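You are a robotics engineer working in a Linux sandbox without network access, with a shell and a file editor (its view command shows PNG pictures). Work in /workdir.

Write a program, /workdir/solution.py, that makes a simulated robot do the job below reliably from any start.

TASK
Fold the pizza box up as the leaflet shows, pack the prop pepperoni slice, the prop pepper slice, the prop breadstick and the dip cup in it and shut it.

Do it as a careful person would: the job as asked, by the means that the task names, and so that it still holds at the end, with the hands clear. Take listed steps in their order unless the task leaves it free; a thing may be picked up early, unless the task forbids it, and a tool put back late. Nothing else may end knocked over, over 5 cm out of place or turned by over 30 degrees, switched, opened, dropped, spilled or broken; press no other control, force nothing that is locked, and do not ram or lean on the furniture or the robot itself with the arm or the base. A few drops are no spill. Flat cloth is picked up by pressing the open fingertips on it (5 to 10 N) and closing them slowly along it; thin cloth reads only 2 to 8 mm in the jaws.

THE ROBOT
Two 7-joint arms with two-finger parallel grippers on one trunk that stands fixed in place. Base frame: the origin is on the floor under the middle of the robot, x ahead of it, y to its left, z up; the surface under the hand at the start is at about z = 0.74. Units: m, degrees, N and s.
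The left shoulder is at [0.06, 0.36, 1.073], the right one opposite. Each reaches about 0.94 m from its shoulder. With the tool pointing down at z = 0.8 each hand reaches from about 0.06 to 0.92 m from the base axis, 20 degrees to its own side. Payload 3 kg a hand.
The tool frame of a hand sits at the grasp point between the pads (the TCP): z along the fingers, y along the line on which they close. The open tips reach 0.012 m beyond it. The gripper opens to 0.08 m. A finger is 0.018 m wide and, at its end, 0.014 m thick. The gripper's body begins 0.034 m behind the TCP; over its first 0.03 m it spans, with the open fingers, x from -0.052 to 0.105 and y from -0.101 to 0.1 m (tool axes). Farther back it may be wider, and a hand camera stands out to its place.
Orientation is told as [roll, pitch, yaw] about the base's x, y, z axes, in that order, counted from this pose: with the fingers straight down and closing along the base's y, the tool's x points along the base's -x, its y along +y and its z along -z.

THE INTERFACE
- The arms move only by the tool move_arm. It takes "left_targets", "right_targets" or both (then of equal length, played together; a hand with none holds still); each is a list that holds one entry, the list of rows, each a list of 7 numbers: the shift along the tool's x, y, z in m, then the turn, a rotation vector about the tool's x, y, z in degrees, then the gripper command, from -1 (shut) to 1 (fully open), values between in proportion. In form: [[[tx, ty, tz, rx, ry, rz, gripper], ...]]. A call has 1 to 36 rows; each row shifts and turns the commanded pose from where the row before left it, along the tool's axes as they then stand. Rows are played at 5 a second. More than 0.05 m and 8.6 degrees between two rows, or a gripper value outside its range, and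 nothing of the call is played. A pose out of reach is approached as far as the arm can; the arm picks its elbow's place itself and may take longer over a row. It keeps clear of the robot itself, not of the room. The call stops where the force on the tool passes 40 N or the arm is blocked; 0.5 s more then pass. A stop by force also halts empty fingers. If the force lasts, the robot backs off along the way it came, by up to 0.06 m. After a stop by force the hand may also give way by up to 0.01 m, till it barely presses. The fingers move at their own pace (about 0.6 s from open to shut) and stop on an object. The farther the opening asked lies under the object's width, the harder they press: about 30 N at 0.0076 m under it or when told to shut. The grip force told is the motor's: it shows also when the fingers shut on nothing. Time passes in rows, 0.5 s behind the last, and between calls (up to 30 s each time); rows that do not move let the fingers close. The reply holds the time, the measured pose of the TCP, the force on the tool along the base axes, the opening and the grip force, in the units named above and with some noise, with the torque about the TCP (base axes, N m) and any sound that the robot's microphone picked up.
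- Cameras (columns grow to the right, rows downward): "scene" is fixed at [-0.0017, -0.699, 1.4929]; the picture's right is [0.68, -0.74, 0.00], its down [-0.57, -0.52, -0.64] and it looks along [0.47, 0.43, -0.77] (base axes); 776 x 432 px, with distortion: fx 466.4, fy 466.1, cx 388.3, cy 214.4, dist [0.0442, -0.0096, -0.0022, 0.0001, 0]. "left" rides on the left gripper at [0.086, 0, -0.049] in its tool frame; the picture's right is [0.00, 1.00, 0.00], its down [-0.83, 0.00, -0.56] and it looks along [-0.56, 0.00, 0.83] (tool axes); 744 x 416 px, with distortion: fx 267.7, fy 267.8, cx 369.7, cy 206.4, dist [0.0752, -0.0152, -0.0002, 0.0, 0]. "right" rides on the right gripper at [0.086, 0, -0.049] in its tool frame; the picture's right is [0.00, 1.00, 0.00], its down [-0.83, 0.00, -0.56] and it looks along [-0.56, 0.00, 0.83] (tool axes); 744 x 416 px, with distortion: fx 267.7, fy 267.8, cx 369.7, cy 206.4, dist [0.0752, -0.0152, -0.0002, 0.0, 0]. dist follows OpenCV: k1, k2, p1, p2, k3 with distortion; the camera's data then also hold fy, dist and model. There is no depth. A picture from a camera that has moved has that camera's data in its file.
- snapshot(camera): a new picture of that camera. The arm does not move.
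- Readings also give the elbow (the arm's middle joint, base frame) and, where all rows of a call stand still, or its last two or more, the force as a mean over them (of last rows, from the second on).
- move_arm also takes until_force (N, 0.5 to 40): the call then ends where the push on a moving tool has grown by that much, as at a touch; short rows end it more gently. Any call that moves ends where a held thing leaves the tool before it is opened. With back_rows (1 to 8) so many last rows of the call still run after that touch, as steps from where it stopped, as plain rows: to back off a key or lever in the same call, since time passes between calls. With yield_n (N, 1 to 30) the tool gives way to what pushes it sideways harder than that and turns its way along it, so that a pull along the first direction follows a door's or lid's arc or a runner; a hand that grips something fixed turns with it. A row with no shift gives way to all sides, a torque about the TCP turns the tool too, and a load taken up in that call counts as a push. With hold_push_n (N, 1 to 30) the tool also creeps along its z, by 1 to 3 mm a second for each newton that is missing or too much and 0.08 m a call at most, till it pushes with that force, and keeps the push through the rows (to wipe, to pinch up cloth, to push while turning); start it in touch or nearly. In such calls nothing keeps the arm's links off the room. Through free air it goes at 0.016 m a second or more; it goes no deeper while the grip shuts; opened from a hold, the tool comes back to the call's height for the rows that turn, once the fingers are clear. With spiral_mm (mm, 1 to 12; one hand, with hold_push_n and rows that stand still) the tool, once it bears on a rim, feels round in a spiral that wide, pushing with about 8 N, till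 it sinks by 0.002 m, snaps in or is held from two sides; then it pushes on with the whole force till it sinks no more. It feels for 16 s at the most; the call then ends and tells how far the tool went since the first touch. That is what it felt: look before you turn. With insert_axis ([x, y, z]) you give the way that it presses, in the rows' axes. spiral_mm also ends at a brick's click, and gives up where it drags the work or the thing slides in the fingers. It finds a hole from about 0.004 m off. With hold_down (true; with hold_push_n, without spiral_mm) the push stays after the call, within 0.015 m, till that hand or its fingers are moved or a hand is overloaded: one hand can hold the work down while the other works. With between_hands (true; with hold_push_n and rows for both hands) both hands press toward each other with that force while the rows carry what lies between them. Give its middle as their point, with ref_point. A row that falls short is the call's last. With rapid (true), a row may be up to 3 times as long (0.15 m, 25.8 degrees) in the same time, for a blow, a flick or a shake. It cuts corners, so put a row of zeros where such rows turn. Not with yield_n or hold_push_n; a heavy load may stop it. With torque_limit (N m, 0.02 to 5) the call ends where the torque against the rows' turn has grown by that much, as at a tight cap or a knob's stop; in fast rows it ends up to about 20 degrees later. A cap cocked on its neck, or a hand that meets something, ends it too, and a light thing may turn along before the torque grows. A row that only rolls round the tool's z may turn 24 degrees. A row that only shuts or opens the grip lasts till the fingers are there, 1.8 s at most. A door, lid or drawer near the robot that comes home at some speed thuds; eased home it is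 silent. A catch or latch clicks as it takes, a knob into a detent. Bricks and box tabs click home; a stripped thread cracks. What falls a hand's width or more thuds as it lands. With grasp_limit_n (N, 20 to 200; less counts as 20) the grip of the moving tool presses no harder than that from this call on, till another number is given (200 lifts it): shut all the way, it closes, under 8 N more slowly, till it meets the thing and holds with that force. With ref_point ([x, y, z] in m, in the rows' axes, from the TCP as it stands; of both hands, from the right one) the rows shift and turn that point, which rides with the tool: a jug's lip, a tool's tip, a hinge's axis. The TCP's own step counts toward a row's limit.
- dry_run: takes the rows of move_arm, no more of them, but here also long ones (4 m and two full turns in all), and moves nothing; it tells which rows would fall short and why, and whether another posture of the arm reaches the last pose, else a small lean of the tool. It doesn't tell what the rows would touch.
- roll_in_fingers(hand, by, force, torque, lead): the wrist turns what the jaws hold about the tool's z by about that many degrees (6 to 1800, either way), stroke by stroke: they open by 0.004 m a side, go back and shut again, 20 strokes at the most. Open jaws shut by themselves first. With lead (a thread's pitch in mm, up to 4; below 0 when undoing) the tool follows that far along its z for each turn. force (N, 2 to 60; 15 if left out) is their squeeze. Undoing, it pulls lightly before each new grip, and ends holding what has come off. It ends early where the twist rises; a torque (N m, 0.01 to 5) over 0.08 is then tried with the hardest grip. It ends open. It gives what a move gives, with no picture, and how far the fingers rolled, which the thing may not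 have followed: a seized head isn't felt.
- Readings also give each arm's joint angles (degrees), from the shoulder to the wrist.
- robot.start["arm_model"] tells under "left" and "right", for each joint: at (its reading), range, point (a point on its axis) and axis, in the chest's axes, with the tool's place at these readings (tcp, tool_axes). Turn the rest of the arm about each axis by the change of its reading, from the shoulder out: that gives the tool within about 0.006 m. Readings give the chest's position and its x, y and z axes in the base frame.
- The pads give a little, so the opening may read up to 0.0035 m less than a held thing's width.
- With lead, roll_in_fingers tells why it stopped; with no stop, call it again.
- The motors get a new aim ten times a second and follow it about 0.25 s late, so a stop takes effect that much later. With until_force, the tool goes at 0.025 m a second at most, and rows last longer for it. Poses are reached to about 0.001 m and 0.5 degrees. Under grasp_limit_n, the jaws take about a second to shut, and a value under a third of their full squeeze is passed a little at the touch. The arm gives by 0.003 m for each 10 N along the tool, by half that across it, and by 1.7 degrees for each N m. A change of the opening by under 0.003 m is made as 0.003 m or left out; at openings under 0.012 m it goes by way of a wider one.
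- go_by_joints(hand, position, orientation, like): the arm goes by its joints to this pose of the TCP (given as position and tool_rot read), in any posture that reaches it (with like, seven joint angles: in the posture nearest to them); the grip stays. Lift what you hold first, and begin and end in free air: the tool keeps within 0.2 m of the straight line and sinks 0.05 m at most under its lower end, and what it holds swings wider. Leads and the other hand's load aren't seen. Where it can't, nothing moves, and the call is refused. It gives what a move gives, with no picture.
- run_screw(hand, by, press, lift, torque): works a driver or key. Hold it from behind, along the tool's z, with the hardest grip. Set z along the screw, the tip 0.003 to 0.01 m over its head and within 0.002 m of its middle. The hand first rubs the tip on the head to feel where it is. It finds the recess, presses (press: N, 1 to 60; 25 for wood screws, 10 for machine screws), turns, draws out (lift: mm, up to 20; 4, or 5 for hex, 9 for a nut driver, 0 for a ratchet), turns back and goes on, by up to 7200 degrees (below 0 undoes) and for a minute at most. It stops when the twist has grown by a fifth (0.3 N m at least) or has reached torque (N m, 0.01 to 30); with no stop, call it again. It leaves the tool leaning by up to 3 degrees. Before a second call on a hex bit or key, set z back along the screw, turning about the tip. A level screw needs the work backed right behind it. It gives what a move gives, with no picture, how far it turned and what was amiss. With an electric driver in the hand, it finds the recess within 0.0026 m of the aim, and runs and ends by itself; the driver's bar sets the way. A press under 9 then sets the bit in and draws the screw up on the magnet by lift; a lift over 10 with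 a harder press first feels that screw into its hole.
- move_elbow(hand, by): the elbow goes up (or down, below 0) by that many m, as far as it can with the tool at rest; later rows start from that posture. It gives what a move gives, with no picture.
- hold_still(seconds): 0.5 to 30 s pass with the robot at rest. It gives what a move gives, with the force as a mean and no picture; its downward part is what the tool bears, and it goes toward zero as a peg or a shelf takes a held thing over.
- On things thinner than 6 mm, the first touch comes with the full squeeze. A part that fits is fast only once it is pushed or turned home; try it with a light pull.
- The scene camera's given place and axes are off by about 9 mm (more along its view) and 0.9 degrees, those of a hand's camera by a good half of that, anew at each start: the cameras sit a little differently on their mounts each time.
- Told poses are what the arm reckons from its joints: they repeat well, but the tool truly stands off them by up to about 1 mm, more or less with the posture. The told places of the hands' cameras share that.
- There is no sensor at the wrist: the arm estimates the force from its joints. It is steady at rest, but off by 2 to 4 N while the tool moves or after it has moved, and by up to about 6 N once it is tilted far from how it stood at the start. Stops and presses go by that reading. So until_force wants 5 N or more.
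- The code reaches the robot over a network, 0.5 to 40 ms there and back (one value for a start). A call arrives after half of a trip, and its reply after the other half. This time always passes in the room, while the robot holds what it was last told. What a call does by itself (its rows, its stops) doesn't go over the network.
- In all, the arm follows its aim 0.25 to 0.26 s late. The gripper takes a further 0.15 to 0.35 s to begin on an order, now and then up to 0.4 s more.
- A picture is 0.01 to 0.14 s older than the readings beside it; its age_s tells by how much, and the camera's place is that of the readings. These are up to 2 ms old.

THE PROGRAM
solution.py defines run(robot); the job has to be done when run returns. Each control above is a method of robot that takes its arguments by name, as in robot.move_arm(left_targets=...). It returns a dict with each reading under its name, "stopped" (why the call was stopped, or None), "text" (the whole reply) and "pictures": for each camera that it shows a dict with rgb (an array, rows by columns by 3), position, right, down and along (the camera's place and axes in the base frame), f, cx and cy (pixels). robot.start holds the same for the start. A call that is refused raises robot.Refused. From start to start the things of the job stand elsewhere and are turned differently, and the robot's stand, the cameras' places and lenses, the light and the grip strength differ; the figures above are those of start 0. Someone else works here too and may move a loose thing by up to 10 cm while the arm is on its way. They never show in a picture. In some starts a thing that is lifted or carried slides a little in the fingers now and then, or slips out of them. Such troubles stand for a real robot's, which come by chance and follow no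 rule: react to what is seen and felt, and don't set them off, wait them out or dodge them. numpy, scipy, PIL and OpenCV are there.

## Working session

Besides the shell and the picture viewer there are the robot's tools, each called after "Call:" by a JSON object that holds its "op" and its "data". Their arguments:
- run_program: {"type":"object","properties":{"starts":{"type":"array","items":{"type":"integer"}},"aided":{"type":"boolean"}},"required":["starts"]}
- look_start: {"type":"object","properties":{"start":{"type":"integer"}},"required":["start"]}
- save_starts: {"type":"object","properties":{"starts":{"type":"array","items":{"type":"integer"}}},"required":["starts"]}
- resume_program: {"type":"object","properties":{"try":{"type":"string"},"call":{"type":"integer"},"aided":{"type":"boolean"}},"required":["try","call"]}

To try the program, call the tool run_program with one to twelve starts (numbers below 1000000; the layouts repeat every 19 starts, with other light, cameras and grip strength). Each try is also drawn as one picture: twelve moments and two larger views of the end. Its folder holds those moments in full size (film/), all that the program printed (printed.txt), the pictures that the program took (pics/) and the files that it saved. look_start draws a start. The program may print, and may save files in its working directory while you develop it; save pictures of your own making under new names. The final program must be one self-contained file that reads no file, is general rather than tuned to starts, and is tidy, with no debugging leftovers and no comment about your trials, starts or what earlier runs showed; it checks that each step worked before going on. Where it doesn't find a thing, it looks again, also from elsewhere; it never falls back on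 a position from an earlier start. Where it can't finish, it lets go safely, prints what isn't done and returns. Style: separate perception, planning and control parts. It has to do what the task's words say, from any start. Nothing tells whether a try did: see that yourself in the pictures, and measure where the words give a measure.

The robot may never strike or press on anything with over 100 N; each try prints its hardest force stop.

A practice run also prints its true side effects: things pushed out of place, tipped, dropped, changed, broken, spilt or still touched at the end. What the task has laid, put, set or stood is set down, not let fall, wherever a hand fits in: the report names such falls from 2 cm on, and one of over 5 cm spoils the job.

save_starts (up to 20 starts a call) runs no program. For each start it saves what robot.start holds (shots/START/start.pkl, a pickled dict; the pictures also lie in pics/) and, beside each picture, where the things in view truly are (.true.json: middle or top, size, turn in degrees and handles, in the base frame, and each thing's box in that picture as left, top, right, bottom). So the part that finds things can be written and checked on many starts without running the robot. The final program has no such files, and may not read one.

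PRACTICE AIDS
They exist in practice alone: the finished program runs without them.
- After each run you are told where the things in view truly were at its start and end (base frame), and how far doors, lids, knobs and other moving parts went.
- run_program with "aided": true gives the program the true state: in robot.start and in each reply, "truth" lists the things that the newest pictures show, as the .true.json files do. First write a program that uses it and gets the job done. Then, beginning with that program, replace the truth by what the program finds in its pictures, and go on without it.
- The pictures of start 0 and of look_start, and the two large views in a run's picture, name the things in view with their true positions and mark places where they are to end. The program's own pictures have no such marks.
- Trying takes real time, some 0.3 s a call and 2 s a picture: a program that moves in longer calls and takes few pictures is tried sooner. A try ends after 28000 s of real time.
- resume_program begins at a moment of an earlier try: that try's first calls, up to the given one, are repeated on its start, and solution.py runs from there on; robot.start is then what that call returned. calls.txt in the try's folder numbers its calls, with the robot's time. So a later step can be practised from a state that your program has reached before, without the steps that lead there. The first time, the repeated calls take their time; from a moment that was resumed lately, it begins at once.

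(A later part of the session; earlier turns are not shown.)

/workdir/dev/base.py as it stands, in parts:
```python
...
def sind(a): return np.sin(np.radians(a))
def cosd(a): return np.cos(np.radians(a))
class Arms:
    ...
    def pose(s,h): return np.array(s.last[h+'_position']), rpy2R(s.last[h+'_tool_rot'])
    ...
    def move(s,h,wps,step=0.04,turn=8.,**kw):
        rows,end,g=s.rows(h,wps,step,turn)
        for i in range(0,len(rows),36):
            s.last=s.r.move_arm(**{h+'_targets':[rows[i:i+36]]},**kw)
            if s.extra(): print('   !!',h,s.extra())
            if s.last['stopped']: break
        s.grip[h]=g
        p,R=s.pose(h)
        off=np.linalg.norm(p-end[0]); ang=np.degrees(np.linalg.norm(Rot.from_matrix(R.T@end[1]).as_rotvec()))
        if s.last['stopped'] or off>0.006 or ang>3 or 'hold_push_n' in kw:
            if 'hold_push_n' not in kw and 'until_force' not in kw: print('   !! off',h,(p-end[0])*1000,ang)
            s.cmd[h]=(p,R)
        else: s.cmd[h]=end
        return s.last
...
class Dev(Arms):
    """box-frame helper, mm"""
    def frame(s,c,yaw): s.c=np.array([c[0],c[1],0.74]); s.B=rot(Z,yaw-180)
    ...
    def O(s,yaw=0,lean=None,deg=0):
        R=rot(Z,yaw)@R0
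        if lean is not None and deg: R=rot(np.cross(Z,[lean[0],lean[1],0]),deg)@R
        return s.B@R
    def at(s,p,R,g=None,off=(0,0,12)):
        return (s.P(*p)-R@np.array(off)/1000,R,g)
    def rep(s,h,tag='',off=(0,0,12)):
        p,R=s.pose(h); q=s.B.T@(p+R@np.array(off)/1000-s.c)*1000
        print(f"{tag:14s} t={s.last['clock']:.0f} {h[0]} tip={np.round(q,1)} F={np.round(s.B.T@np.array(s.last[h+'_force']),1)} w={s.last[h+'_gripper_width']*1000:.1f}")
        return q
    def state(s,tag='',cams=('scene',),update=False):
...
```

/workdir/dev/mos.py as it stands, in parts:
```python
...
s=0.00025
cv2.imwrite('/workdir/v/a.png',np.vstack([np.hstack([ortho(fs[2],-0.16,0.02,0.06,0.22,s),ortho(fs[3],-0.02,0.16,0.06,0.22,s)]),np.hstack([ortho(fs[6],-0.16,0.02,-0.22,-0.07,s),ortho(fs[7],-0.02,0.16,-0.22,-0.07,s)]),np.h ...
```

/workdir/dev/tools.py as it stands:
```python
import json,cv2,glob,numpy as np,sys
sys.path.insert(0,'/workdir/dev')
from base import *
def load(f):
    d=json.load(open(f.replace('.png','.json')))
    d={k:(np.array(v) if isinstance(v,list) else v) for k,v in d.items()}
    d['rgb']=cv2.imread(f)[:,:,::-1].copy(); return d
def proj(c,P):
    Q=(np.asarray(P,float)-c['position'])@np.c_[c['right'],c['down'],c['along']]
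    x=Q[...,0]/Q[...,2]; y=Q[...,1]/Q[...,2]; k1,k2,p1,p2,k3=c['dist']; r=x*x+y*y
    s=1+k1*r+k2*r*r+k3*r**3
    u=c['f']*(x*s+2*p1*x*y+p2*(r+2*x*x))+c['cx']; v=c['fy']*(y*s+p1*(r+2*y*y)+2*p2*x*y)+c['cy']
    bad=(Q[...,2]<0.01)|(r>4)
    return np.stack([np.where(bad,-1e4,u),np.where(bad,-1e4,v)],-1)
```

Call:
{"op": "run_program", "data": {"starts": [4], "aided": true}}

```text
start 4: the program ran to its end; ended at 22 s after 21 calls; force stops 1, the hardest at 49 N; side effects: none; picture: runs/011_start4/film.png
truly, at the start (base frame, m): pizza box middle [0.577, -0.093, 0.741], turned 178.0 degrees; prop pepperoni slice middle [0.571, 0.389, 0.751], turned 32.0 degrees; pizza box inside top [0.577, -0.095, 0.743], turned 178.0 degrees; prop pepper slice middle [0.692, 0.187, 0.751], turned -151.0 degrees; prop breadstick middle [0.502, 0.203, 0.751], turned -101.0 degrees; dip cup middle [0.365, 0.243, 0.753], turned 131.0 degrees; pizza box right side middle [0.46, -0.09, 0.741], turned to 0.0 degrees (shut 90.0, open 0.0); pizza box right back ear middle [0.457, -0.211, 0.741], turned to 0.0 degrees (shut 90.0, open 0.0); pizza box back wall middle [0.574, -0.215, 0.741], turned to -0.0 degrees (shut 90.0, open 0.0); pizza box right front ear middle [0.463, 0.033, 0.741], turned to -0.0 degrees (shut 90.0, open 0.0); pizza box front wall middle [0.58, 0.029, 0.741], turned to -0.0 degrees (shut 90.0, open 0.0); pizza box right lid wing middle [0.463, -0.333, 0.741], turned to 0.0 degrees (shut 90.0, open 0.0); pizza box left side middle [0.694, -0.096, 0.741], turned to 0.0 degrees (shut 90.0, open 0.0); pizza box lid middle [0.57, -0.332, 0.741], turned to 0.0 degrees (shut 90.0, open 0.0); pizza box left back ear middle [0.691, -0.218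, 0.741], turned to 0.0 degrees (shut 90.0, open 0.0); pizza box wall top middle [0.581, 0.058, 0.741], turned to -0.0 degrees (shut 90.0, open 0.0)
truly, at the end (base frame, m): pizza box middle [0.607, -0.094, 0.741], turned 175.0 degrees; prop pepperoni slice middle [0.571, 0.389, 0.751], turned 32.0 degrees; pizza box inside top [0.607, -0.096, 0.743], turned 175.0 degrees; prop pepper slice middle [0.692, 0.187, 0.751], turned -151.0 degrees; prop breadstick middle [0.502, 0.203, 0.751], turned -101.0 degrees; dip cup middle [0.365, 0.243, 0.753], turned 131.0 degrees; pizza box right side middle [0.491, -0.084, 0.746], turned to 9.7 degrees (shut 90.0, open 0.0); pizza box right back ear middle [0.481, -0.206, 0.746], turned to 0.1 degrees (shut 90.0, open 0.0); pizza box right front ear middle [0.501, 0.038, 0.746], turned to 0.1 degrees (shut 90.0, open 0.0); pizza box back wall middle [0.597, -0.216, 0.742], turned to 0.1 degrees (shut 90.0, open 0.0); pizza box front wall middle [0.617, 0.028, 0.742], turned to 0.5 degrees (shut 90.0, open 0.0); pizza box wall top middle [0.619, 0.057, 0.742], turned to -0.1 degrees (shut 90.0, open 0.0); pizza box inner wall middle [0.622, 0.085, 0.742], turned to -0.0 degrees (shut 90.0, open 0.0); pizza box right lid wing middle [0.481, -0.327, 0.742], turned to 0.0 degrees (shut 90.0, open 0.0); pizza box left side middle [0.724, -0.103, 0.742], turned to 0.2 degrees (shut 90.0, open 0.0); pizza box lid middle [0.588, -0.332, 0.742], turned to -0.1 degrees (shut 90.0, open 0.0)
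truly, parts that move: pizza box right side turns from 90 (shut) to 0 (open) degrees: 0 at the start, 0 to 28 on the way, 9.7 at the end; pizza box right back ear turns from 90 (shut) to 0 (open) degrees: 0 at the start, 0 to 0.1 on the way, 0.1 at the end; pizza box back wall turns from 90 (shut) to 0 (open) degrees: -0 at the start, -0 to 0.1 on the way, 0.1 at the end; pizza box right front ear turns from 90 (shut) to 0 (open) degrees: -0 at the start, -0 to 0.1 on the way, 0.1 at the end; pizza box front wall turns from 90 (shut) to 0 (open) degrees: -0 at the start, -0 to 0.5 on the way, 0.5 at the end; pizza box right lid wing turns from 90 (shut) to 0 (open) degrees: 0 at the start, 0 to 0 on the way, 0 at the end; pizza box left side turns from 90 (shut) to 0 (open) degrees: 0 at the start, 0 to 0.2 on the way, 0.2 at the end; pizza box lid turns from 90 (shut) to 0 (open) degrees: 0 at the start, -0.1 to 0 on the way, -0.1 at the end
above          t=5 r tip=[-106.7   -0.     5.4] F=[-1.1  0.2  0.4] w=76.0
      ff 0.0 tq [-0.2815 -0.2982 -0.13  ] rot [-1.4, 0.1, 88.3]
press          t=7 r tip=[-106.    -0.2    1.6] F=[-3.8 -6.3 21.8] w=75.8
      ff 0.1 tq [-0.135 -0.174 -0.12 ] rot [-1.7, 0.0, 88.3]
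w72            t=9 r tip=[-106.4    0.1    1.6] F=[-4.8 -5.1 22.1] w=73.4
      ff 7.6 tq [-0.2273 -0.0966 -0.09  ] rot [-1.7, 0.0, 88.4]
w68            t=10 r tip=[-105.8    0.8    1.4] F=[-4.  -3.2 22.4] w=69.3
      ff 4.1 tq [-0.237  -0.1069 -0.11  ] rot [-1.8, -0.1, 88.4]
w64            t=12 r tip=[-107.2    0.9    1.5] F=[-7.6 -2.3 21.3] w=66.1
      ff 8.2 tq [-0.2053 -0.166  -0.06  ] rot [-1.8, -0.2, 88.6]
  STATE : NearS=1 | box [2.  1.1 1. ] yaw 178.0 tilt 0

ph3            t=13 r tip=[-105.     1.7    3.3] F=[-5.3 -3.  21.9] w=65.4
      ff 5.0 tq [-0.0443 -0.8916 -0.13  ] rot [1.3, -0.4, 88.3]
  STATE : NearS=5 | box [4.  1.1 1. ] yaw 178.0 tilt 0

ph8            t=15 r tip=[-104.6    1.8    6.4] F=[-5.7  0.8 23.2] w=64.8
      ff 16.5 tq [-0.1014 -0.9933 -0.12  ] rot [5.9, -0.4, 88.3]
  STATE : NearS=11 | box [5.  1.1 1. ] yaw 178.0 tilt 0

ph14           t=16 r tip=[-103.8    1.8    9.7] F=[-6.7 -0.6 26.1] w=64.2
      ff 13.3 tq [ 0.0132 -1.5002 -0.12  ] rot [11.6, -0.3, 88.3]
  STATE : NearS=19 | box [5.  1.1 1. ] yaw 178.0 tilt 0

ph20           t=18 r tip=[-102.4    2.    14.5] F=[-9.5 -1.1 30.2] w=61.9
      ff 17.1 tq [ 0.032  -1.1095 -0.31  ] rot [17.9, -0.3, 88.3]
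  STATE : NearS=28 | box [5.  1.1 1. ] yaw 178.0 tilt 0
stops so far: 1, the hardest at 49 N | stopped in row 3 (right hand): the force on the tool passed its limit at 49 N (the readings are from after the stop); the commanded pose is now the measured one
ph26           t=19 r tip=[-101.3    2.3   18.3] F=[-0.8 -1.   0.5] w=59.0
      ff 0.2 tq [ 0.0229 -0.0994  0.    ] rot [20.0, -0.1, 88.5]
  STATE : NearS=10 | box [23.  -1.3  1. ] yaw 176.0 tilt 0
stops so far: 1, the hardest at 49 N
ph30           t=21 r tip=[-100.4    2.1   16.2] F=[ 1.6 -1.7 20.8] w=51.2
      ff 0.0 tq [-0.2218 -0.6366 -0.02  ] rot [22.9, 0.1, 88.4]
  STATE : NearS=10 | box [22.  -0.4  1. ] yaw 176.0 tilt 0
   !! right stops so far: 1, the hardest at 49 N
   !! off right [-2.2 -0.5 -9.1] 1.6061505051096026
  STATE rel: NearS=10 | box [30.  -0.1  1. ] yaw 175.0 tilt 0
```

```bash
cd /workdir
cat > dev/e1.py <<'EOF'
def run(robot):
    A=Dev(robot); A.frame([0.578,-0.094],178.6)
    Rr=A.O(90,(-1,0),5); V=-85
    s=np.sign((A.B.T@Rr[:,1])[0]); off=(0,s*14.5,12)
    def pt(a,r,t=1.4): return (-91.5-r*cosd(a)-t*sind(a),V,1.4+r*sind(a)-t*cosd(a))
    A.move('right',[A.at((-150,V,50),Rr,off=off),A.at((-150,V,12),Rr,off=off),A.at((-137,V,12),Rr,off=off),A.at((-120,V,33),Rr,off=off)],step=0.01); A.rep('right','in',off)
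    A.state()
    for a in (75,90,105,120,120,120,135):
        A.move('right',[A.at(pt(b,40),Rr,off=off) for b in np.linspace(60,a,6)]+[(None,None)]*2); A.rep('right',f'arc{a}',off)
        A.state()
        if a==105: A.last=robot.hold_still(seconds=10); A.rep('right','waited',off)
        A.move('right',[A.at((-140,V,30),Rr,off=off)]+[(None,None)]*2,step=0.01)
        A.state('released')
    robot.hold_still(seconds=30); A.state('30s')
    robot.hold_still(seconds=30); A.state('60s')
EOF
cat dev/base.py dev/e1.py > solution.py
```

```text
(no output)
```

Call:
{"op": "resume_program", "data": {"try": "008_start4", "call": 20, "aided": true}}

```text
start 4: the program ran to its end; ended at 135 s after 35 calls; force stops 0; side effects: pizza is still touched; picture: runs/012_start4/film.png
truly, at the start (base frame, m): pizza box middle [0.577, -0.093, 0.741], turned 178.0 degrees; prop pepperoni slice middle [0.571, 0.389, 0.751], turned 32.0 degrees; pizza box inside top [0.577, -0.095, 0.743], turned 178.0 degrees; prop pepper slice middle [0.692, 0.187, 0.751], turned -151.0 degrees; prop breadstick middle [0.502, 0.203, 0.751], turned -101.0 degrees; dip cup middle [0.365, 0.243, 0.753], turned 131.0 degrees; pizza box right side middle [0.46, -0.09, 0.741], turned to 0.0 degrees (shut 90.0, open 0.0); pizza box right back ear middle [0.457, -0.211, 0.741], turned to 0.0 degrees (shut 90.0, open 0.0); pizza box back wall middle [0.574, -0.215, 0.741], turned to -0.0 degrees (shut 90.0, open 0.0); pizza box right front ear middle [0.463, 0.033, 0.741], turned to -0.0 degrees (shut 90.0, open 0.0); pizza box front wall middle [0.58, 0.029, 0.741], turned to -0.0 degrees (shut 90.0, open 0.0); pizza box right lid wing middle [0.463, -0.333, 0.741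], turned to 0.0 degrees (shut 90.0, open 0.0); pizza box left side middle [0.694, -0.096, 0.741], turned to 0.0 degrees (shut 90.0, open 0.0); pizza box lid middle [0.57, -0.332, 0.741], turned to 0.0 degrees (shut 90.0, open 0.0); pizza box left back ear middle [0.691, -0.218, 0.741], turned to 0.0 degrees (shut 90.0, open 0.0); pizza box wall top middle [0.581, 0.058, 0.741], turned to -0.0 degrees (shut 90.0, open 0.0)
truly, at the end (base frame, m): pizza box middle [0.578, -0.094, 0.741], turned 179.0 degrees; pizza box inside top [0.578, -0.096, 0.743], turned 179.0 degrees; prop breadstick middle [0.502, 0.203, 0.751], turned -101.0 degrees; dip cup middle [0.365, 0.243, 0.753], turned 131.0 degrees; pizza box right back ear middle [0.462, -0.213, 0.754], turned to 0.0 degrees (shut 90.0, open 0.0); pizza box left side middle [0.695, -0.097, 0.742], turned to 0.1 degrees (shut 90.0, open 0.0); pizza box right side middle [0.465, -0.092, 0.754], turned to 29.7 degrees (shut 90.0, open 0.0); pizza box front wall middle [0.581, 0.028, 0.742], turned to 0.0 degrees (shut 90.0, open 0.0); pizza box back wall middle [0.575, -0.217, 0.741], turned to 0.1 degrees (shut 90.0, open 0.0); pizza box left front ear middle [0.698, 0.025, 0.742], turned to 0.0 degrees (shut 90.0, open 0.0); pizza box left back ear middle [0.692, -0.219, 0.742], turned to 0.1 degrees (shut 90.0, open 0.0); pizza box wall top middle [0.582, 0.057, 0.742], turned to -0.0 degrees (shut 90.0, open 0.0); pizza box right lid wing middle [0.465, -0.334, 0.742], turned to -0.0 degrees (shut 90.0, open 0.0); pizza box inner wall middle [0.583, 0.085, 0.742], turned to -0.0 degrees (shut 90.0, open 0.0); pizza box right front ear middle [0.468, 0.031, 0.754], turned to -0.0 degrees (shut 90.0, open 0.0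); pizza box lid middle [0.572, -0.334, 0.742], turned to -0.1 degrees (shut 90.0, open 0.0)
truly, parts that move: pizza box right side turns from 90 (shut) to 0 (open) degrees: 0 at the start, 0 to 71.8 on the way, 29.7 at the end; pizza box right back ear turns from 90 (shut) to 0 (open) degrees: 0 at the start, 0 to 0 on the way, 0 at the end; pizza box back wall turns from 90 (shut) to 0 (open) degrees: -0 at the start, -0 to 0.1 on the way, 0.1 at the end; pizza box right front ear turns from 90 (shut) to 0 (open) degrees: -0 at the start, -0 to -0 on the way, -0 at the end; pizza box front wall turns from 90 (shut) to 0 (open) degrees: -0 at the start, -0 to -0 on the way, 0 at the end; pizza box right lid wing turns from 90 (shut) to 0 (open) degrees: 0 at the start, 0 to 0 on the way, -0 at the end; pizza box left side turns from 90 (shut) to 0 (open) degrees: 0 at the start, 0 to 0.1 on the way, 0.1 at the end; pizza box lid turns from 90 (shut) to 0 (open) degrees: 0 at the start, -0.1 to 0 on the way, -0.1 at the end
in             t=32 r tip=[-123.8  -85.2   33.4] F=[-11.1  -1.2   4. ] w=0.0
  STATE : NearS=48 | box [0. 0. 1.] yaw 179.0 tilt 0
arc75          t=34 r tip=[-105.2  -84.8   41. ] F=[-8.  -1.9  4.8] w=0.0
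  STATE : NearS=72 | box [1. 0. 1.] yaw 179.0 tilt 0
  STATE released: NearS=35 | box [1. 0. 1.] yaw 179.0 tilt 0
arc90          t=38 r tip=[-93.2 -84.8  41.6] F=[-0.6 -0.   1.7] w=0.0
  STATE : NearS=34 | box [1. 0. 1.] yaw 179.0 tilt 0
  STATE released: NearS=34 | box [1. 0. 1.] yaw 179.0 tilt 0
arc105         t=42 r tip=[-82.8 -85.1  40.6] F=[-1.3 -0.2  1. ] w=0.0
  STATE : NearS=34 | box [1. 0. 1.] yaw 179.0 tilt 0
waited         t=53 r tip=[-82.8 -85.1  40.7] F=[-1.1 -0.2  1.2] w=0.0
  STATE released: NearS=34 | box [1. 0. 1.] yaw 179.0 tilt 0
arc120         t=57 r tip=[-72.7 -85.1  36.7] F=[-0.6 -0.5 -0.6] w=0.0
  STATE : NearS=34 | box [1. 0. 1.] yaw 179.0 tilt 0
  STATE released: NearS=33 | box [0. 0. 1.] yaw 179.0 tilt 0
arc120         t=62 r tip=[-72.7 -84.6  36.7] F=[-1.3  0.5  0.8] w=0.0
  STATE : NearS=33 | box [0. 0. 1.] yaw 179.0 tilt 0
  STATE released: NearS=33 | box [0. 0. 1.] yaw 179.0 tilt 0
arc120         t=67 r tip=[-73.2 -85.   36.4] F=[-0.9 -0.6  1.5] w=0.0
  STATE : NearS=33 | box [0. 0. 1.] yaw 179.0 tilt 0
  STATE released: NearS=33 | box [0. 0. 1.] yaw 179.0 tilt 0
arc135         t=71 r tip=[-65.1 -85.   30.6] F=[-0.7 -0.9  0.4] w=0.0
  STATE : NearS=33 | box [0. 0. 1.] yaw 179.0 tilt 0
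  STATE released: NearS=30 | box [0. 0. 1.] yaw 179.0 tilt 0
  STATE 30s: NearS=30 | box [0. 0. 1.] yaw 179.0 tilt 0
  STATE 60s: NearS=30 | box [0. 0. 1.] yaw 179.0 tilt 0
```

```bash
cd /workdir; cat > dev/e1.py <<'EOF'
def run(robot):
    A=Dev(robot); A.frame([0.578,-0.094],178.6)
    Rr=A.O(90,(-1,0),5); V=-85
    s=np.sign((A.B.T@Rr[:,1])[0]); off=(0,s*14.5,12)
    def pt(a,r,t=1.4): return (-91.5-r*cosd(a)-t*sind(a),V,1.4+r*sind(a)-t*cosd(a))
    A.move('right',[A.at((-150,V,50),Rr,off=off),A.at((-150,V,12),Rr,off=off),A.at((-137,V,12),Rr,off=off),A.at((-120,V,33),Rr,off=off)],step=0.01); A.rep('right','in',off)
    for a in (93,108,123,123,138,150):
        A.move('right',[A.at(pt(b,39),Rr,off=off) for b in np.linspace(55,a,8)]+[(None,None)]*2); A.rep('right',f'arc{a}',off)
        A.state()
        if a==108: A.last=robot.hold_still(seconds=10); A.rep('right','waited',off)
        A.move('right',[A.at(pt(b,39),Rr,off=off) for b in np.linspace(a,55,8)]+[A.at((-135,V,25),Rr,off=off)]+[(None,None)]*2,step=0.01); A.rep('right',f'free',off)
        A.state('released')
    robot.hold_still(seconds=30); A.state('30s')
    robot.hold_still(seconds=30); A.state('60s')
    robot.hold_still(seconds=30); A.state('90s')
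EOF
cat dev/base.py dev/e1.py > solution.py
```

```text
(no output)
```

Call:
{"op": "resume_program", "data": {"try": "008_start4", "call": 20, "aided": true}}

```text
start 4: the program ran to its end; ended at 169 s after 32 calls; force stops 0; side effects: pizza is still touched; picture: runs/013_start4/film.png
truly, at the start (base frame, m): pizza box middle [0.577, -0.093, 0.741], turned 178.0 degrees; prop pepperoni slice middle [0.571, 0.389, 0.751], turned 32.0 degrees; pizza box inside top [0.577, -0.095, 0.743], turned 178.0 degrees; prop pepper slice middle [0.692, 0.187, 0.751], turned -151.0 degrees; prop breadstick middle [0.502, 0.203, 0.751], turned -101.0 degrees; dip cup middle [0.365, 0.243, 0.753], turned 131.0 degrees; pizza box right side middle [0.46, -0.09, 0.741], turned to 0.0 degrees (shut 90.0, open 0.0); pizza box right back ear middle [0.457, -0.211, 0.741], turned to 0.0 degrees (shut 90.0, open 0.0); pizza box back wall middle [0.574, -0.215, 0.741], turned to -0.0 degrees (shut 90.0, open 0.0); pizza box right front ear middle [0.463, 0.033, 0.741], turned to -0.0 degrees (shut 90.0, open 0.0); pizza box front wall middle [0.58, 0.029, 0.741], turned to -0.0 degrees (shut 90.0, open 0.0); pizza box right lid wing middle [0.463, -0.333, 0.741], turned to 0.0 degrees (shut 90.0, open 0.0); pizza box left side middle [0.694, -0.096, 0.741], turned to 0.0 degrees (shut 90.0, open 0.0); pizza box lid middle [0.57, -0.332, 0.741], turned to 0.0 degrees (shut 90.0, open 0.0); pizza box left back ear middle [0.691, -0.218, 0.741], turned to 0.0 degrees (shut 90.0, open 0.0); pizza box wall top middle [0.581, 0.058, 0.741], turned to -0.0 degrees (shut 90.0, open 0.0)
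truly, at the end (base frame, m): pizza box middle [0.578, -0.094, 0.741], turned 179.0 degrees; pizza box inside top [0.578, -0.096, 0.743], turned 179.0 degrees; prop breadstick middle [0.502, 0.203, 0.751], turned -101.0 degrees; dip cup middle [0.365, 0.243, 0.753], turned 131.0 degrees; pizza box right back ear middle [0.478, -0.214, 0.766], turned to -0.4 degrees (shut 90.0, open 0.0); pizza box left side middle [0.696, -0.097, 0.742], turned to 0.1 degrees (shut 90.0, open 0.0); pizza box right side middle [0.481, -0.092, 0.766], turned to 76.6 degrees (shut 90.0, open 0.0); pizza box front wall middle [0.581, 0.028, 0.742], turned to 0.0 degrees (shut 90.0, open 0.0); pizza box back wall middle [0.575, -0.217, 0.741], turned to 0.1 degrees (shut 90.0, open 0.0); pizza box left front ear middle [0.698, 0.025, 0.742], turned to 0.0 degrees (shut 90.0, open 0.0); pizza box left back ear middle [0.692, -0.219, 0.742], turned to 0.1 degrees (shut 90.0, open 0.0); pizza box wall top middle [0.582, 0.057, 0.742], turned to -0.0 degrees (shut 90.0, open 0.0); pizza box right lid wing middle [0.465, -0.334, 0.742], turned to -0.0 degrees (shut 90.0, open 0.0); pizza box inner wall middle [0.583, 0.085, 0.742], turned to -0.0 degrees (shut 90.0, open 0.0); pizza box right front ear middle [0.484, 0.03, 0.766], turned to -0.4 degrees (shut 90.0, open 0.0); pizza box lid middle [0.573, -0.334, 0.742], turned to -0.1 degrees (shut 90.0, open 0.0)
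truly, parts that move: pizza box right side turns from 90 (shut) to 0 (open) degrees: 0 at the start, 0 to 141.2 on the way, 76.6 at the end; pizza box right back ear turns from 90 (shut) to 0 (open) degrees: 0 at the start, -13 to 0 on the way, -0.4 at the end; pizza box back wall turns from 90 (shut) to 0 (open) degrees: -0 at the start, -0 to 0.1 on the way, 0.1 at the end; pizza box right front ear turns from 90 (shut) to 0 (open) degrees: -0 at the start, -13 to -0 on the way, -0.4 at the end; pizza box front wall turns from 90 (shut) to 0 (open) degrees: -0 at the start, -0 to -0 on the way, 0 at the end; pizza box right lid wing turns from 90 (shut) to 0 (open) degrees: 0 at the start, 0 to 0 on the way, -0 at the end; pizza box left side turns from 90 (shut) to 0 (open) degrees: 0 at the start, 0 to 0.1 on the way, 0.1 at the end; pizza box lid turns from 90 (shut) to 0 (open) degrees: 0 at the start, -0.1 to 0 on the way, -0.1 at the end
in             t=32 r tip=[-123.8  -85.2   33.4] F=[-11.1  -1.2   4. ] w=0.0
arc93          t=35 r tip=[-92.2 -84.8  41.2] F=[-5.2 -2.2  4.2] w=0.0
  STATE : NearS=88 | box [1. 0. 1.] yaw 179.0 tilt 0
free           t=38 r tip=[-135.6  -85.2   25.3] F=[0.2 0.1 0.1] w=0.0
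  STATE released: NearS=44 | box [1. 0. 1.] yaw 179.0 tilt 0
arc108         t=40 r tip=[-81.4 -85.1  40.6] F=[-4.9 -0.8  3.5] w=0.0
  STATE : NearS=104 | box [1. 0. 1.] yaw 179.0 tilt 0
waited         t=51 r tip=[-81.2 -85.   40.4] F=[-4.4 -0.5  3.1] w=0.0
free           t=54 r tip=[-135.5  -85.2   25.3] F=[-0.7 -0.2  0.9] w=0.0
  STATE released: NearS=61 | box [1. 0. 1.] yaw 179.0 tilt 0
arc123         t=57 r tip=[-71.8 -84.5  36.8] F=[-3.9  0.   4.6] w=0.0
  STATE : NearS=119 | box [1. 0. 1.] yaw 179.0 tilt 0
free           t=60 r tip=[-135.3  -84.8   25.4] F=[ 0.5 -0.1  1. ] w=0.0
  STATE released: NearS=64 | box [1. 0. 1.] yaw 179.0 tilt 0
arc123         t=63 r tip=[-71.9 -85.   36.8] F=[-3.1 -1.5  4.1] w=0.0
  STATE : NearS=118 | box [1. 0. 1.] yaw 179.0 tilt 0
free           t=66 r tip=[-135.2  -85.    25.6] F=[0.5 0.6 0.4] w=0.0
  STATE released: NearS=66 | box [1. 0. 1.] yaw 179.0 tilt 0
arc138         t=68 r tip=[-63.1 -84.4  31.1] F=[-1.7 -0.6  6.6] w=0.0
  STATE : NearS=133 | box [1. 0. 1.] yaw 179.0 tilt 0
free           t=72 r tip=[-135.6  -84.9   25.5] F=[-0.4 -0.6  0.5] w=0.0
  STATE released: NearS=72 | box [1. 0. 1.] yaw 179.0 tilt 0
arc150         t=74 r tip=[-59.6 -84.9  26.3] F=[-6.1 -3.5  9.8] w=0.0
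  STATE : NearBE=-13 NearS=141 NearFE=-13 | box [1. 0. 1.] yaw 179.0 tilt 0
free           t=77 r tip=[-135.9  -85.3   25.4] F=[-0.9 -0.3  0.1] w=0.0
  STATE released: NearS=77 | box [1. 0. 1.] yaw 179.0 tilt 0
  STATE 30s: NearS=77 | box [1. 0. 1.] yaw 179.0 tilt 0
  STATE 60s: NearS=77 | box [0. 0. 1.] yaw 179.0 tilt 0
  STATE 90s: NearS=77 | box [0. 0. 1.] yaw 179.0 tilt 0
```

```bash
cd /workdir
cat > dev/e1.py <<'EOF'
def run(robot):
    A=Dev(robot); A.frame([0.578,-0.094],178.6)
    Rr=A.O(90,(-1,0),5); V=-85
    s=np.sign((A.B.T@Rr[:,1])[0]); off=(0,s*14.5,12)
    def pt(a,r,t=1.4): return (-91.5-r*cosd(a)-t*sind(a),V,1.4+r*sind(a)-t*cosd(a))
    A.move('right',[A.at((-150,V,50),Rr,off=off),A.at((-150,V,12),Rr,off=off),A.at((-137,V,12),Rr,off=off),A.at((-120,V,33),Rr,off=off)],step=0.01); A.rep('right','in',off)
    for a,T in ((124,5),(124,10),(124,15),(124,30),(124,60),(124,120),(136,30),(136,60)):
        A.move('right',[A.at(pt(b,39),Rr,off=off) for b in np.linspace(55,a,8)]+[(None,None)]*2)
        for k in range(max(1,T//30)): A.last=robot.hold_still(seconds=min(T,30))
        A.rep('right',f'arc{a} {T}s',off)
        A.state()
        A.move('right',[A.at(pt(b,39),Rr,off=off) for b in np.linspace(a,55,8)]+[(None,None)]*2,step=0.01)
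        A.state('released')
    for k in range(3):
        robot.hold_still(seconds=30);robot.hold_still(seconds=30); A.state('+60s')
    # bend back
    A.move('right',[A.at((-125,V,70),Rr,off=off),A.at((-45,V,70),Rr,off=off),A.at((-45,V,40),Rr,off=off)])
    for u in (-75,-85):
        A.move('right',[A.at((u,V,40),Rr,off=off)]+[(None,None)]*2,step=0.01); A.state('back')
        A.move('right',[A.at((-45,V,40),Rr,off=off)]+[(None,None)]*2,step=0.01); A.state('rel')
EOF
cat dev/base.py dev/e1.py > solution.py
```

```text
(no output)
```

Call:
{"op": "resume_program", "data": {"try": "008_start4", "call": 20, "aided": true}}

```text
start 4: the program ran to its end; ended at 602 s after 64 calls; force stops 0; side effects: pizza is still touched; picture: runs/014_start4/film.png
truly, at the start (base frame, m): pizza box middle [0.577, -0.093, 0.741], turned 178.0 degrees; prop pepperoni slice middle [0.571, 0.389, 0.751], turned 32.0 degrees; pizza box inside top [0.577, -0.095, 0.743], turned 178.0 degrees; prop pepper slice middle [0.692, 0.187, 0.751], turned -151.0 degrees; prop breadstick middle [0.502, 0.203, 0.751], turned -101.0 degrees; dip cup middle [0.365, 0.243, 0.753], turned 131.0 degrees; pizza box right side middle [0.46, -0.09, 0.741], turned to 0.0 degrees (shut 90.0, open 0.0); pizza box right back ear middle [0.457, -0.211, 0.741], turned to 0.0 degrees (shut 90.0, open 0.0); pizza box back wall middle [0.574, -0.215, 0.741], turned to -0.0 degrees (shut 90.0, open 0.0); pizza box right front ear middle [0.463, 0.033, 0.741], turned to -0.0 degrees (shut 90.0, open 0.0); pizza box front wall middle [0.58, 0.029, 0.741], turned to -0.0 degrees (shut 90.0, open 0.0); pizza box right lid wing middle [0.463, -0.333, 0.741], turned to 0.0 degrees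 (shut 90.0, open 0.0); pizza box left side middle [0.694, -0.096, 0.741], turned to 0.0 degrees (shut 90.0, open 0.0); pizza box lid middle [0.57, -0.332, 0.741], turned to 0.0 degrees (shut 90.0, open 0.0); pizza box left back ear middle [0.691, -0.218, 0.741], turned to 0.0 degrees (shut 90.0, open 0.0); pizza box wall top middle [0.581, 0.058, 0.741], turned to -0.0 degrees (shut 90.0, open 0.0)
truly, at the end (base frame, m): pizza box middle [0.578, -0.095, 0.741], turned 179.0 degrees; pizza box inside top [0.578, -0.097, 0.743], turned 179.0 degrees; prop breadstick middle [0.502, 0.203, 0.751], turned -101.0 degrees; dip cup middle [0.365, 0.243, 0.753], turned 131.0 degrees; pizza box right back ear middle [0.473, -0.214, 0.764], turned to 0.0 degrees (shut 90.0, open 0.0); pizza box left side middle [0.695, -0.098, 0.742], turned to 0.2 degrees (shut 90.0, open 0.0); pizza box back wall middle [0.575, -0.217, 0.741], turned to 0.1 degrees (shut 90.0, open 0.0); pizza box right side middle [0.475, -0.093, 0.764], turned to 63.2 degrees (shut 90.0, open 0.0); pizza box front wall middle [0.581, 0.027, 0.742], turned to 0.0 degrees (shut 90.0, open 0.0); pizza box left back ear middle [0.692, -0.219, 0.742], turned to 0.2 degrees (shut 90.0, open 0.0); pizza box left front ear middle [0.698, 0.025, 0.742], turned to -0.0 degrees (shut 90.0, open 0.0); pizza box wall top middle [0.582, 0.056, 0.742], turned to -0.0 degrees (shut 90.0, open 0.0); pizza box right lid wing middle [0.466, -0.335, 0.742], turned to -0.0 degrees (shut 90.0, open 0.0); pizza box lid middle [0.573, -0.334, 0.742], turned to -0.1 degrees (shut 90.0, open 0.0); pizza box inner wall middle [0.582, 0.085, 0.742], turned to -0.0 degrees (shut 90.0, open 0.0); pizza box right front ear middle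 [0.478, 0.03, 0.764], turned to 0.0 degrees (shut 90.0, open 0.0)
truly, parts that move: pizza box right side turns from 90 (shut) to 0 (open) degrees: 0 at the start, 0 to 132.6 on the way, 63.2 at the end; pizza box right back ear turns from 90 (shut) to 0 (open) degrees: 0 at the start, 0 to 0 on the way, 0 at the end; pizza box back wall turns from 90 (shut) to 0 (open) degrees: -0 at the start, -0 to 0.1 on the way, 0.1 at the end; pizza box right front ear turns from 90 (shut) to 0 (open) degrees: -0 at the start, -0 to -0 on the way, 0 at the end; pizza box front wall turns from 90 (shut) to 0 (open) degrees: -0 at the start, -0 to -0 on the way, 0 at the end; pizza box right lid wing turns from 90 (shut) to 0 (open) degrees: 0 at the start, 0 to 0 on the way, -0 at the end; pizza box left side turns from 90 (shut) to 0 (open) degrees: 0 at the start, 0 to 0.2 on the way, 0.2 at the end; pizza box lid turns from 90 (shut) to 0 (open) degrees: 0 at the start, -0.1 to 0 on the way, -0.1 at the end
in             t=32 r tip=[-123.8  -85.2   33.4] F=[-11.1  -1.2   4. ] w=0.0
arc124 5s      t=40 r tip=[-70.9 -84.8  36.5] F=[-2.2 -0.8  4.6] w=0.0
  STATE : NearS=120 | box [1. 0. 1.] yaw 179.0 tilt 0
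  STATE released: NearS=69 | box [1. 0. 1.] yaw 179.0 tilt 0
arc124 10s     t=56 r tip=[-71.  -84.7  35.6] F=[-3.4 -1.8  3.9] w=0.0
  STATE : NearS=120 | box [1. 0. 1.] yaw 179.0 tilt 0
  STATE released: NearS=71 | box [1. 0. 1.] yaw 179.0 tilt 0
arc124 15s     t=77 r tip=[-71.3 -84.6  36. ] F=[-2.7 -0.1  4.5] w=0.0
  STATE : NearS=120 | box [1. 0. 1.] yaw 179.0 tilt 0
  STATE released: NearS=71 | box [1. 0. 1.] yaw 179.0 tilt 0
arc124 30s     t=112 r tip=[-71.1 -84.8  35.7] F=[-3.1 -0.4  2.2] w=0.0
  STATE : NearS=121 | box [1. 0. 1.] yaw 179.0 tilt 0
  STATE released: NearS=71 | box [1. 0. 1.] yaw 179.0 tilt 0
arc124 60s     t=179 r tip=[-71.5 -84.7  35.4] F=[-1.7 -1.3  2.9] w=0.0
  STATE : NearS=120 | box [1. 0. 1.] yaw 179.0 tilt 0
  STATE released: NearS=71 | box [1. 0. 1.] yaw 179.0 tilt 0
arc124 120s    t=306 r tip=[-71.3 -85.1  35.7] F=[-2.9 -0.3  2.8] w=0.0
  STATE : NearS=120 | box [ 1. -1.  1.] yaw 179.0 tilt 0
  STATE released: NearS=71 | box [ 1. -1.  1.] yaw 179.0 tilt 0
arc136 30s     t=342 r tip=[-64.5 -84.6  30.9] F=[-1.3  0.4  3.7] w=0.0
  STATE : NearS=132 | box [ 1. -1.  1.] yaw 179.0 tilt 0
  STATE released: NearS=79 | box [ 1. -1.  1.] yaw 179.0 tilt 0
arc136 60s     t=408 r tip=[-64.4 -84.5  30.4] F=[-2.1 -0.8  3.2] w=0.0
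  STATE : NearS=133 | box [ 1. -1.  1.] yaw 179.0 tilt 0
  STATE released: NearS=79 | box [ 1. -1.  1.] yaw 179.0 tilt 0
  STATE +60s: NearS=79 | box [ 0. -1.  1.] yaw 179.0 tilt 0
  STATE +60s: NearS=79 | box [ 0. -1.  1.] yaw 179.0 tilt 0
  STATE +60s: NearS=79 | box [ 0. -1.  1.] yaw 179.0 tilt 0
   !! right right hand out of reach, approached as far as the arm can: row 3 (row 3: the arm would meet the other arm; short by 0.022 m and 0.0 degrees)
   !! off right [-23.1506   0.8967  30.2094] 0.20000000000001822
  STATE back: NearS=70 | box [ 0. -1.  1.] yaw 179.0 tilt 0
  STATE rel: NearS=70 | box [ 0. -1.  1.] yaw 179.0 tilt 0
  STATE back: NearS=58 | box [ 0. -1.  1.] yaw 179.0 tilt 0
  STATE rel: NearS=63 | box [ 0. -1.  1.] yaw 179.0 tilt 0
```

```bash
cd /workdir
cat > dev/tab.py <<'EOF'
from tools import *
import pickle
tiles=[]
for i in range(19):
    s=pickle.load(open(f'/workdir/shots/{i}/start.pkl','rb'))
    xs=np.arange(1.25,0.1,-0.005); ys=np.arange(0.7,-1.0,-0.005)
    Yg,Xg=np.meshgrid(ys,xs); P=np.stack([Xg,Yg,0*Xg+0.74],-1)
    c=s['pictures']['scene']; m=proj(c,P).astype(np.float32)
    im=cv2.remap(c['rgb'][:,:,::-1].copy(),m[...,0],m[...,1],cv2.INTER_LINEAR)
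    for x in np.arange(0.2,1.21,0.2): cv2.line(im,(0,int((1.25-x)/0.005)),(340,int((1.25-x)/0.005)),(0,0,255) if abs(x-0.6)<0.01 else (0,200,200),1)
    for y in np.arange(-0.8,0.61,0.2): cv2.line(im,(int((0.7-y)/0.005),0),(int((0.7-y)/0.005),230),(0,0,255) if abs(y)<0.01 else (0,200,200),1)
    cv2.putText(im,str(i),(5,20),0,0.7,(0,0,255),2)
    tiles.append(im)
tiles.append(0*tiles[0])
cv2.imwrite('/workdir/v/a.png',np.vstack([np.hstack(tiles[j:j+4]) for j in range(0,20,4)]))
EOF
cd dev; python3 tab.py
```

```text
(no output)
```

View /workdir/v/a.png

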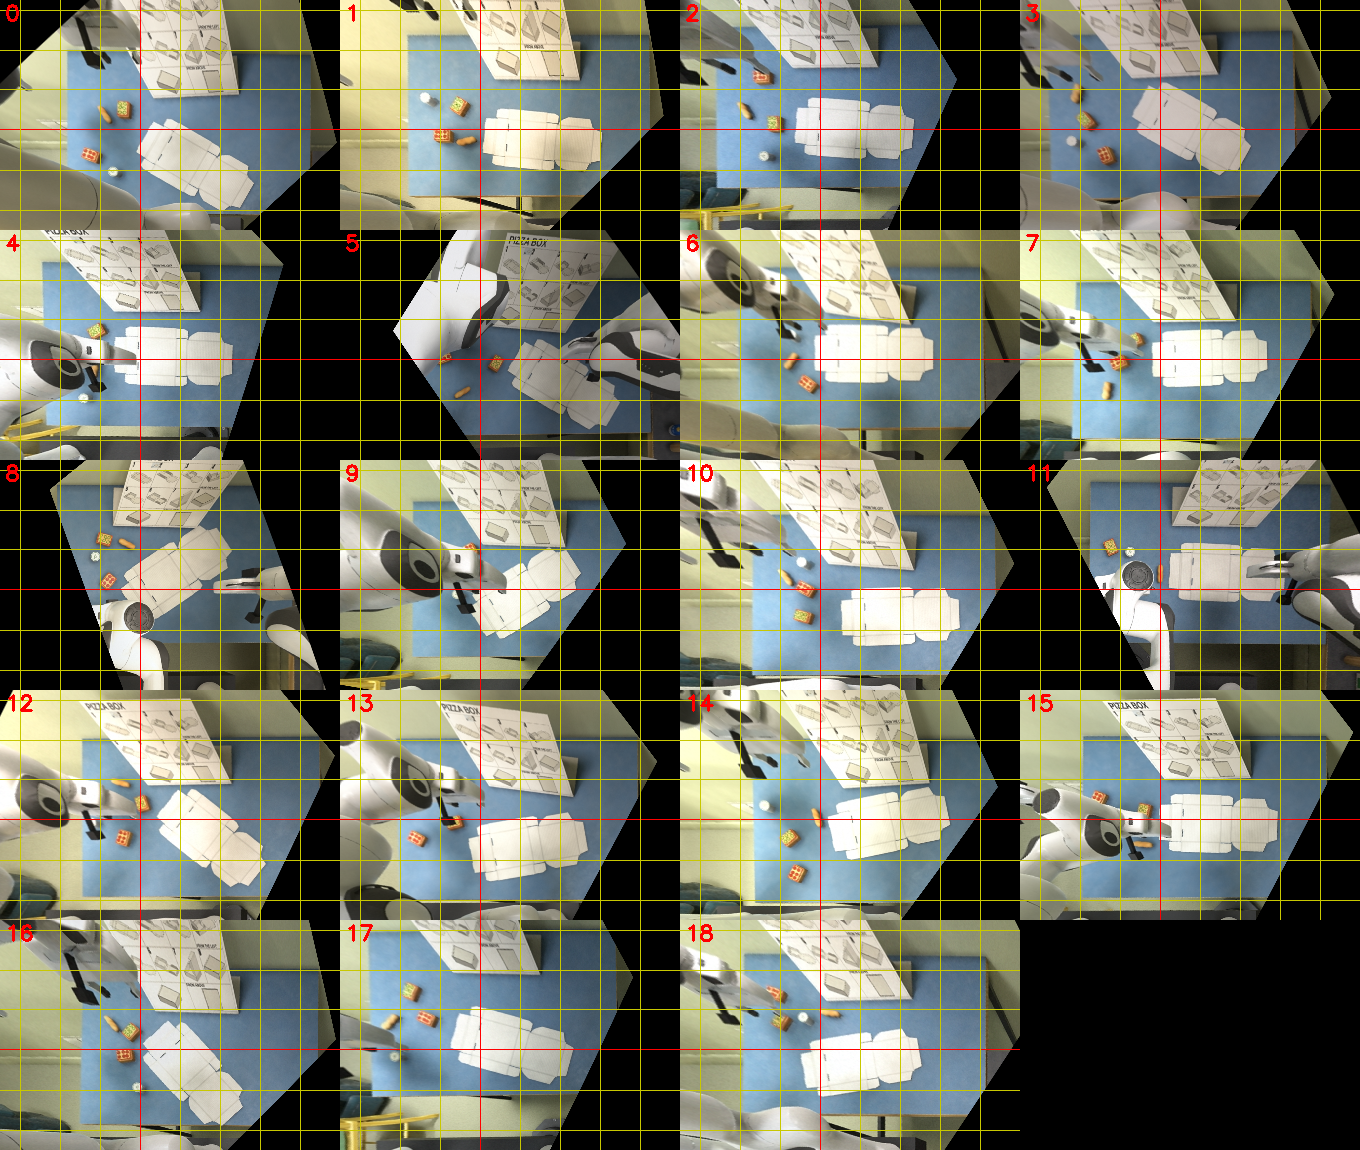

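```bash
cd /workdir
cat > dev/e1.py <<'EOF'
def run(robot):
    A=Dev(robot); A.frame([0.577,-0.093],178.35)
    Rl=A.O(-90)
    A.move('right',[A.at((-100,-300,250),A.O(0),-1)])
    A.move('left',[A.at((0,0,150),Rl,1),A.at((0,0,10),Rl)])
    A.move('left',[A.at((0,0,-1),Rl),(None,None)],step=0.004); A.rep('left','press')
    A.move('left',[A.at((-70,-20,-1),Rl),(None,None)],step=0.01); A.rep('left','drag'); A.state()
    A.move('left',[A.at((-70,-20,-1),A.O(-110)),(None,None)],turn=3); A.rep('left','turn'); A.state()
    A.move('left',[A.at((-70,-20,-1),A.O(-88)),(None,None)],turn=3); A.rep('left','turn'); A.state()
    A.move('left',[A.at((-70,-20,20),A.O(-88)),A.at((-70,150,250),A.O(-88))]); A.state()
    A.frame([0.5,-0.6],180)
    for yaw,lean,deg in [(0,(1,0),0),(0,(-1,0),30),(0,(-1,0),45),(0,(0,-1),35),(0,(0,-1),50),(0,(0,1),35),(90,(0,1),45),(90,(0,1),60),(90,(0,1),75)]:
        R=A.O(yaw,lean,deg); at=(0,-40,0) if yaw else (0,0,0)
        A.move('right',[(A.pose('right')[0]+[0,0,0.06],None)])
        A.move('right',[A.at((at[0],at[1],150),R),A.at((at[0],at[1],90 if deg>40 else 35),R)])
        A.move('right',[A.at((at[0],at[1],-5),R)],step=0.005,until_force=7)
        A.rep('right',f'{yaw} {lean} {deg}'); print('       tq',A.last['right_torque'])
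EOF
sed -i 's/if s.extra(): print/if s.extra() and "until_force" not in kw: print/' dev/base.py
cat dev/base.py dev/e1.py > solution.py
```

```text
(no output)
```

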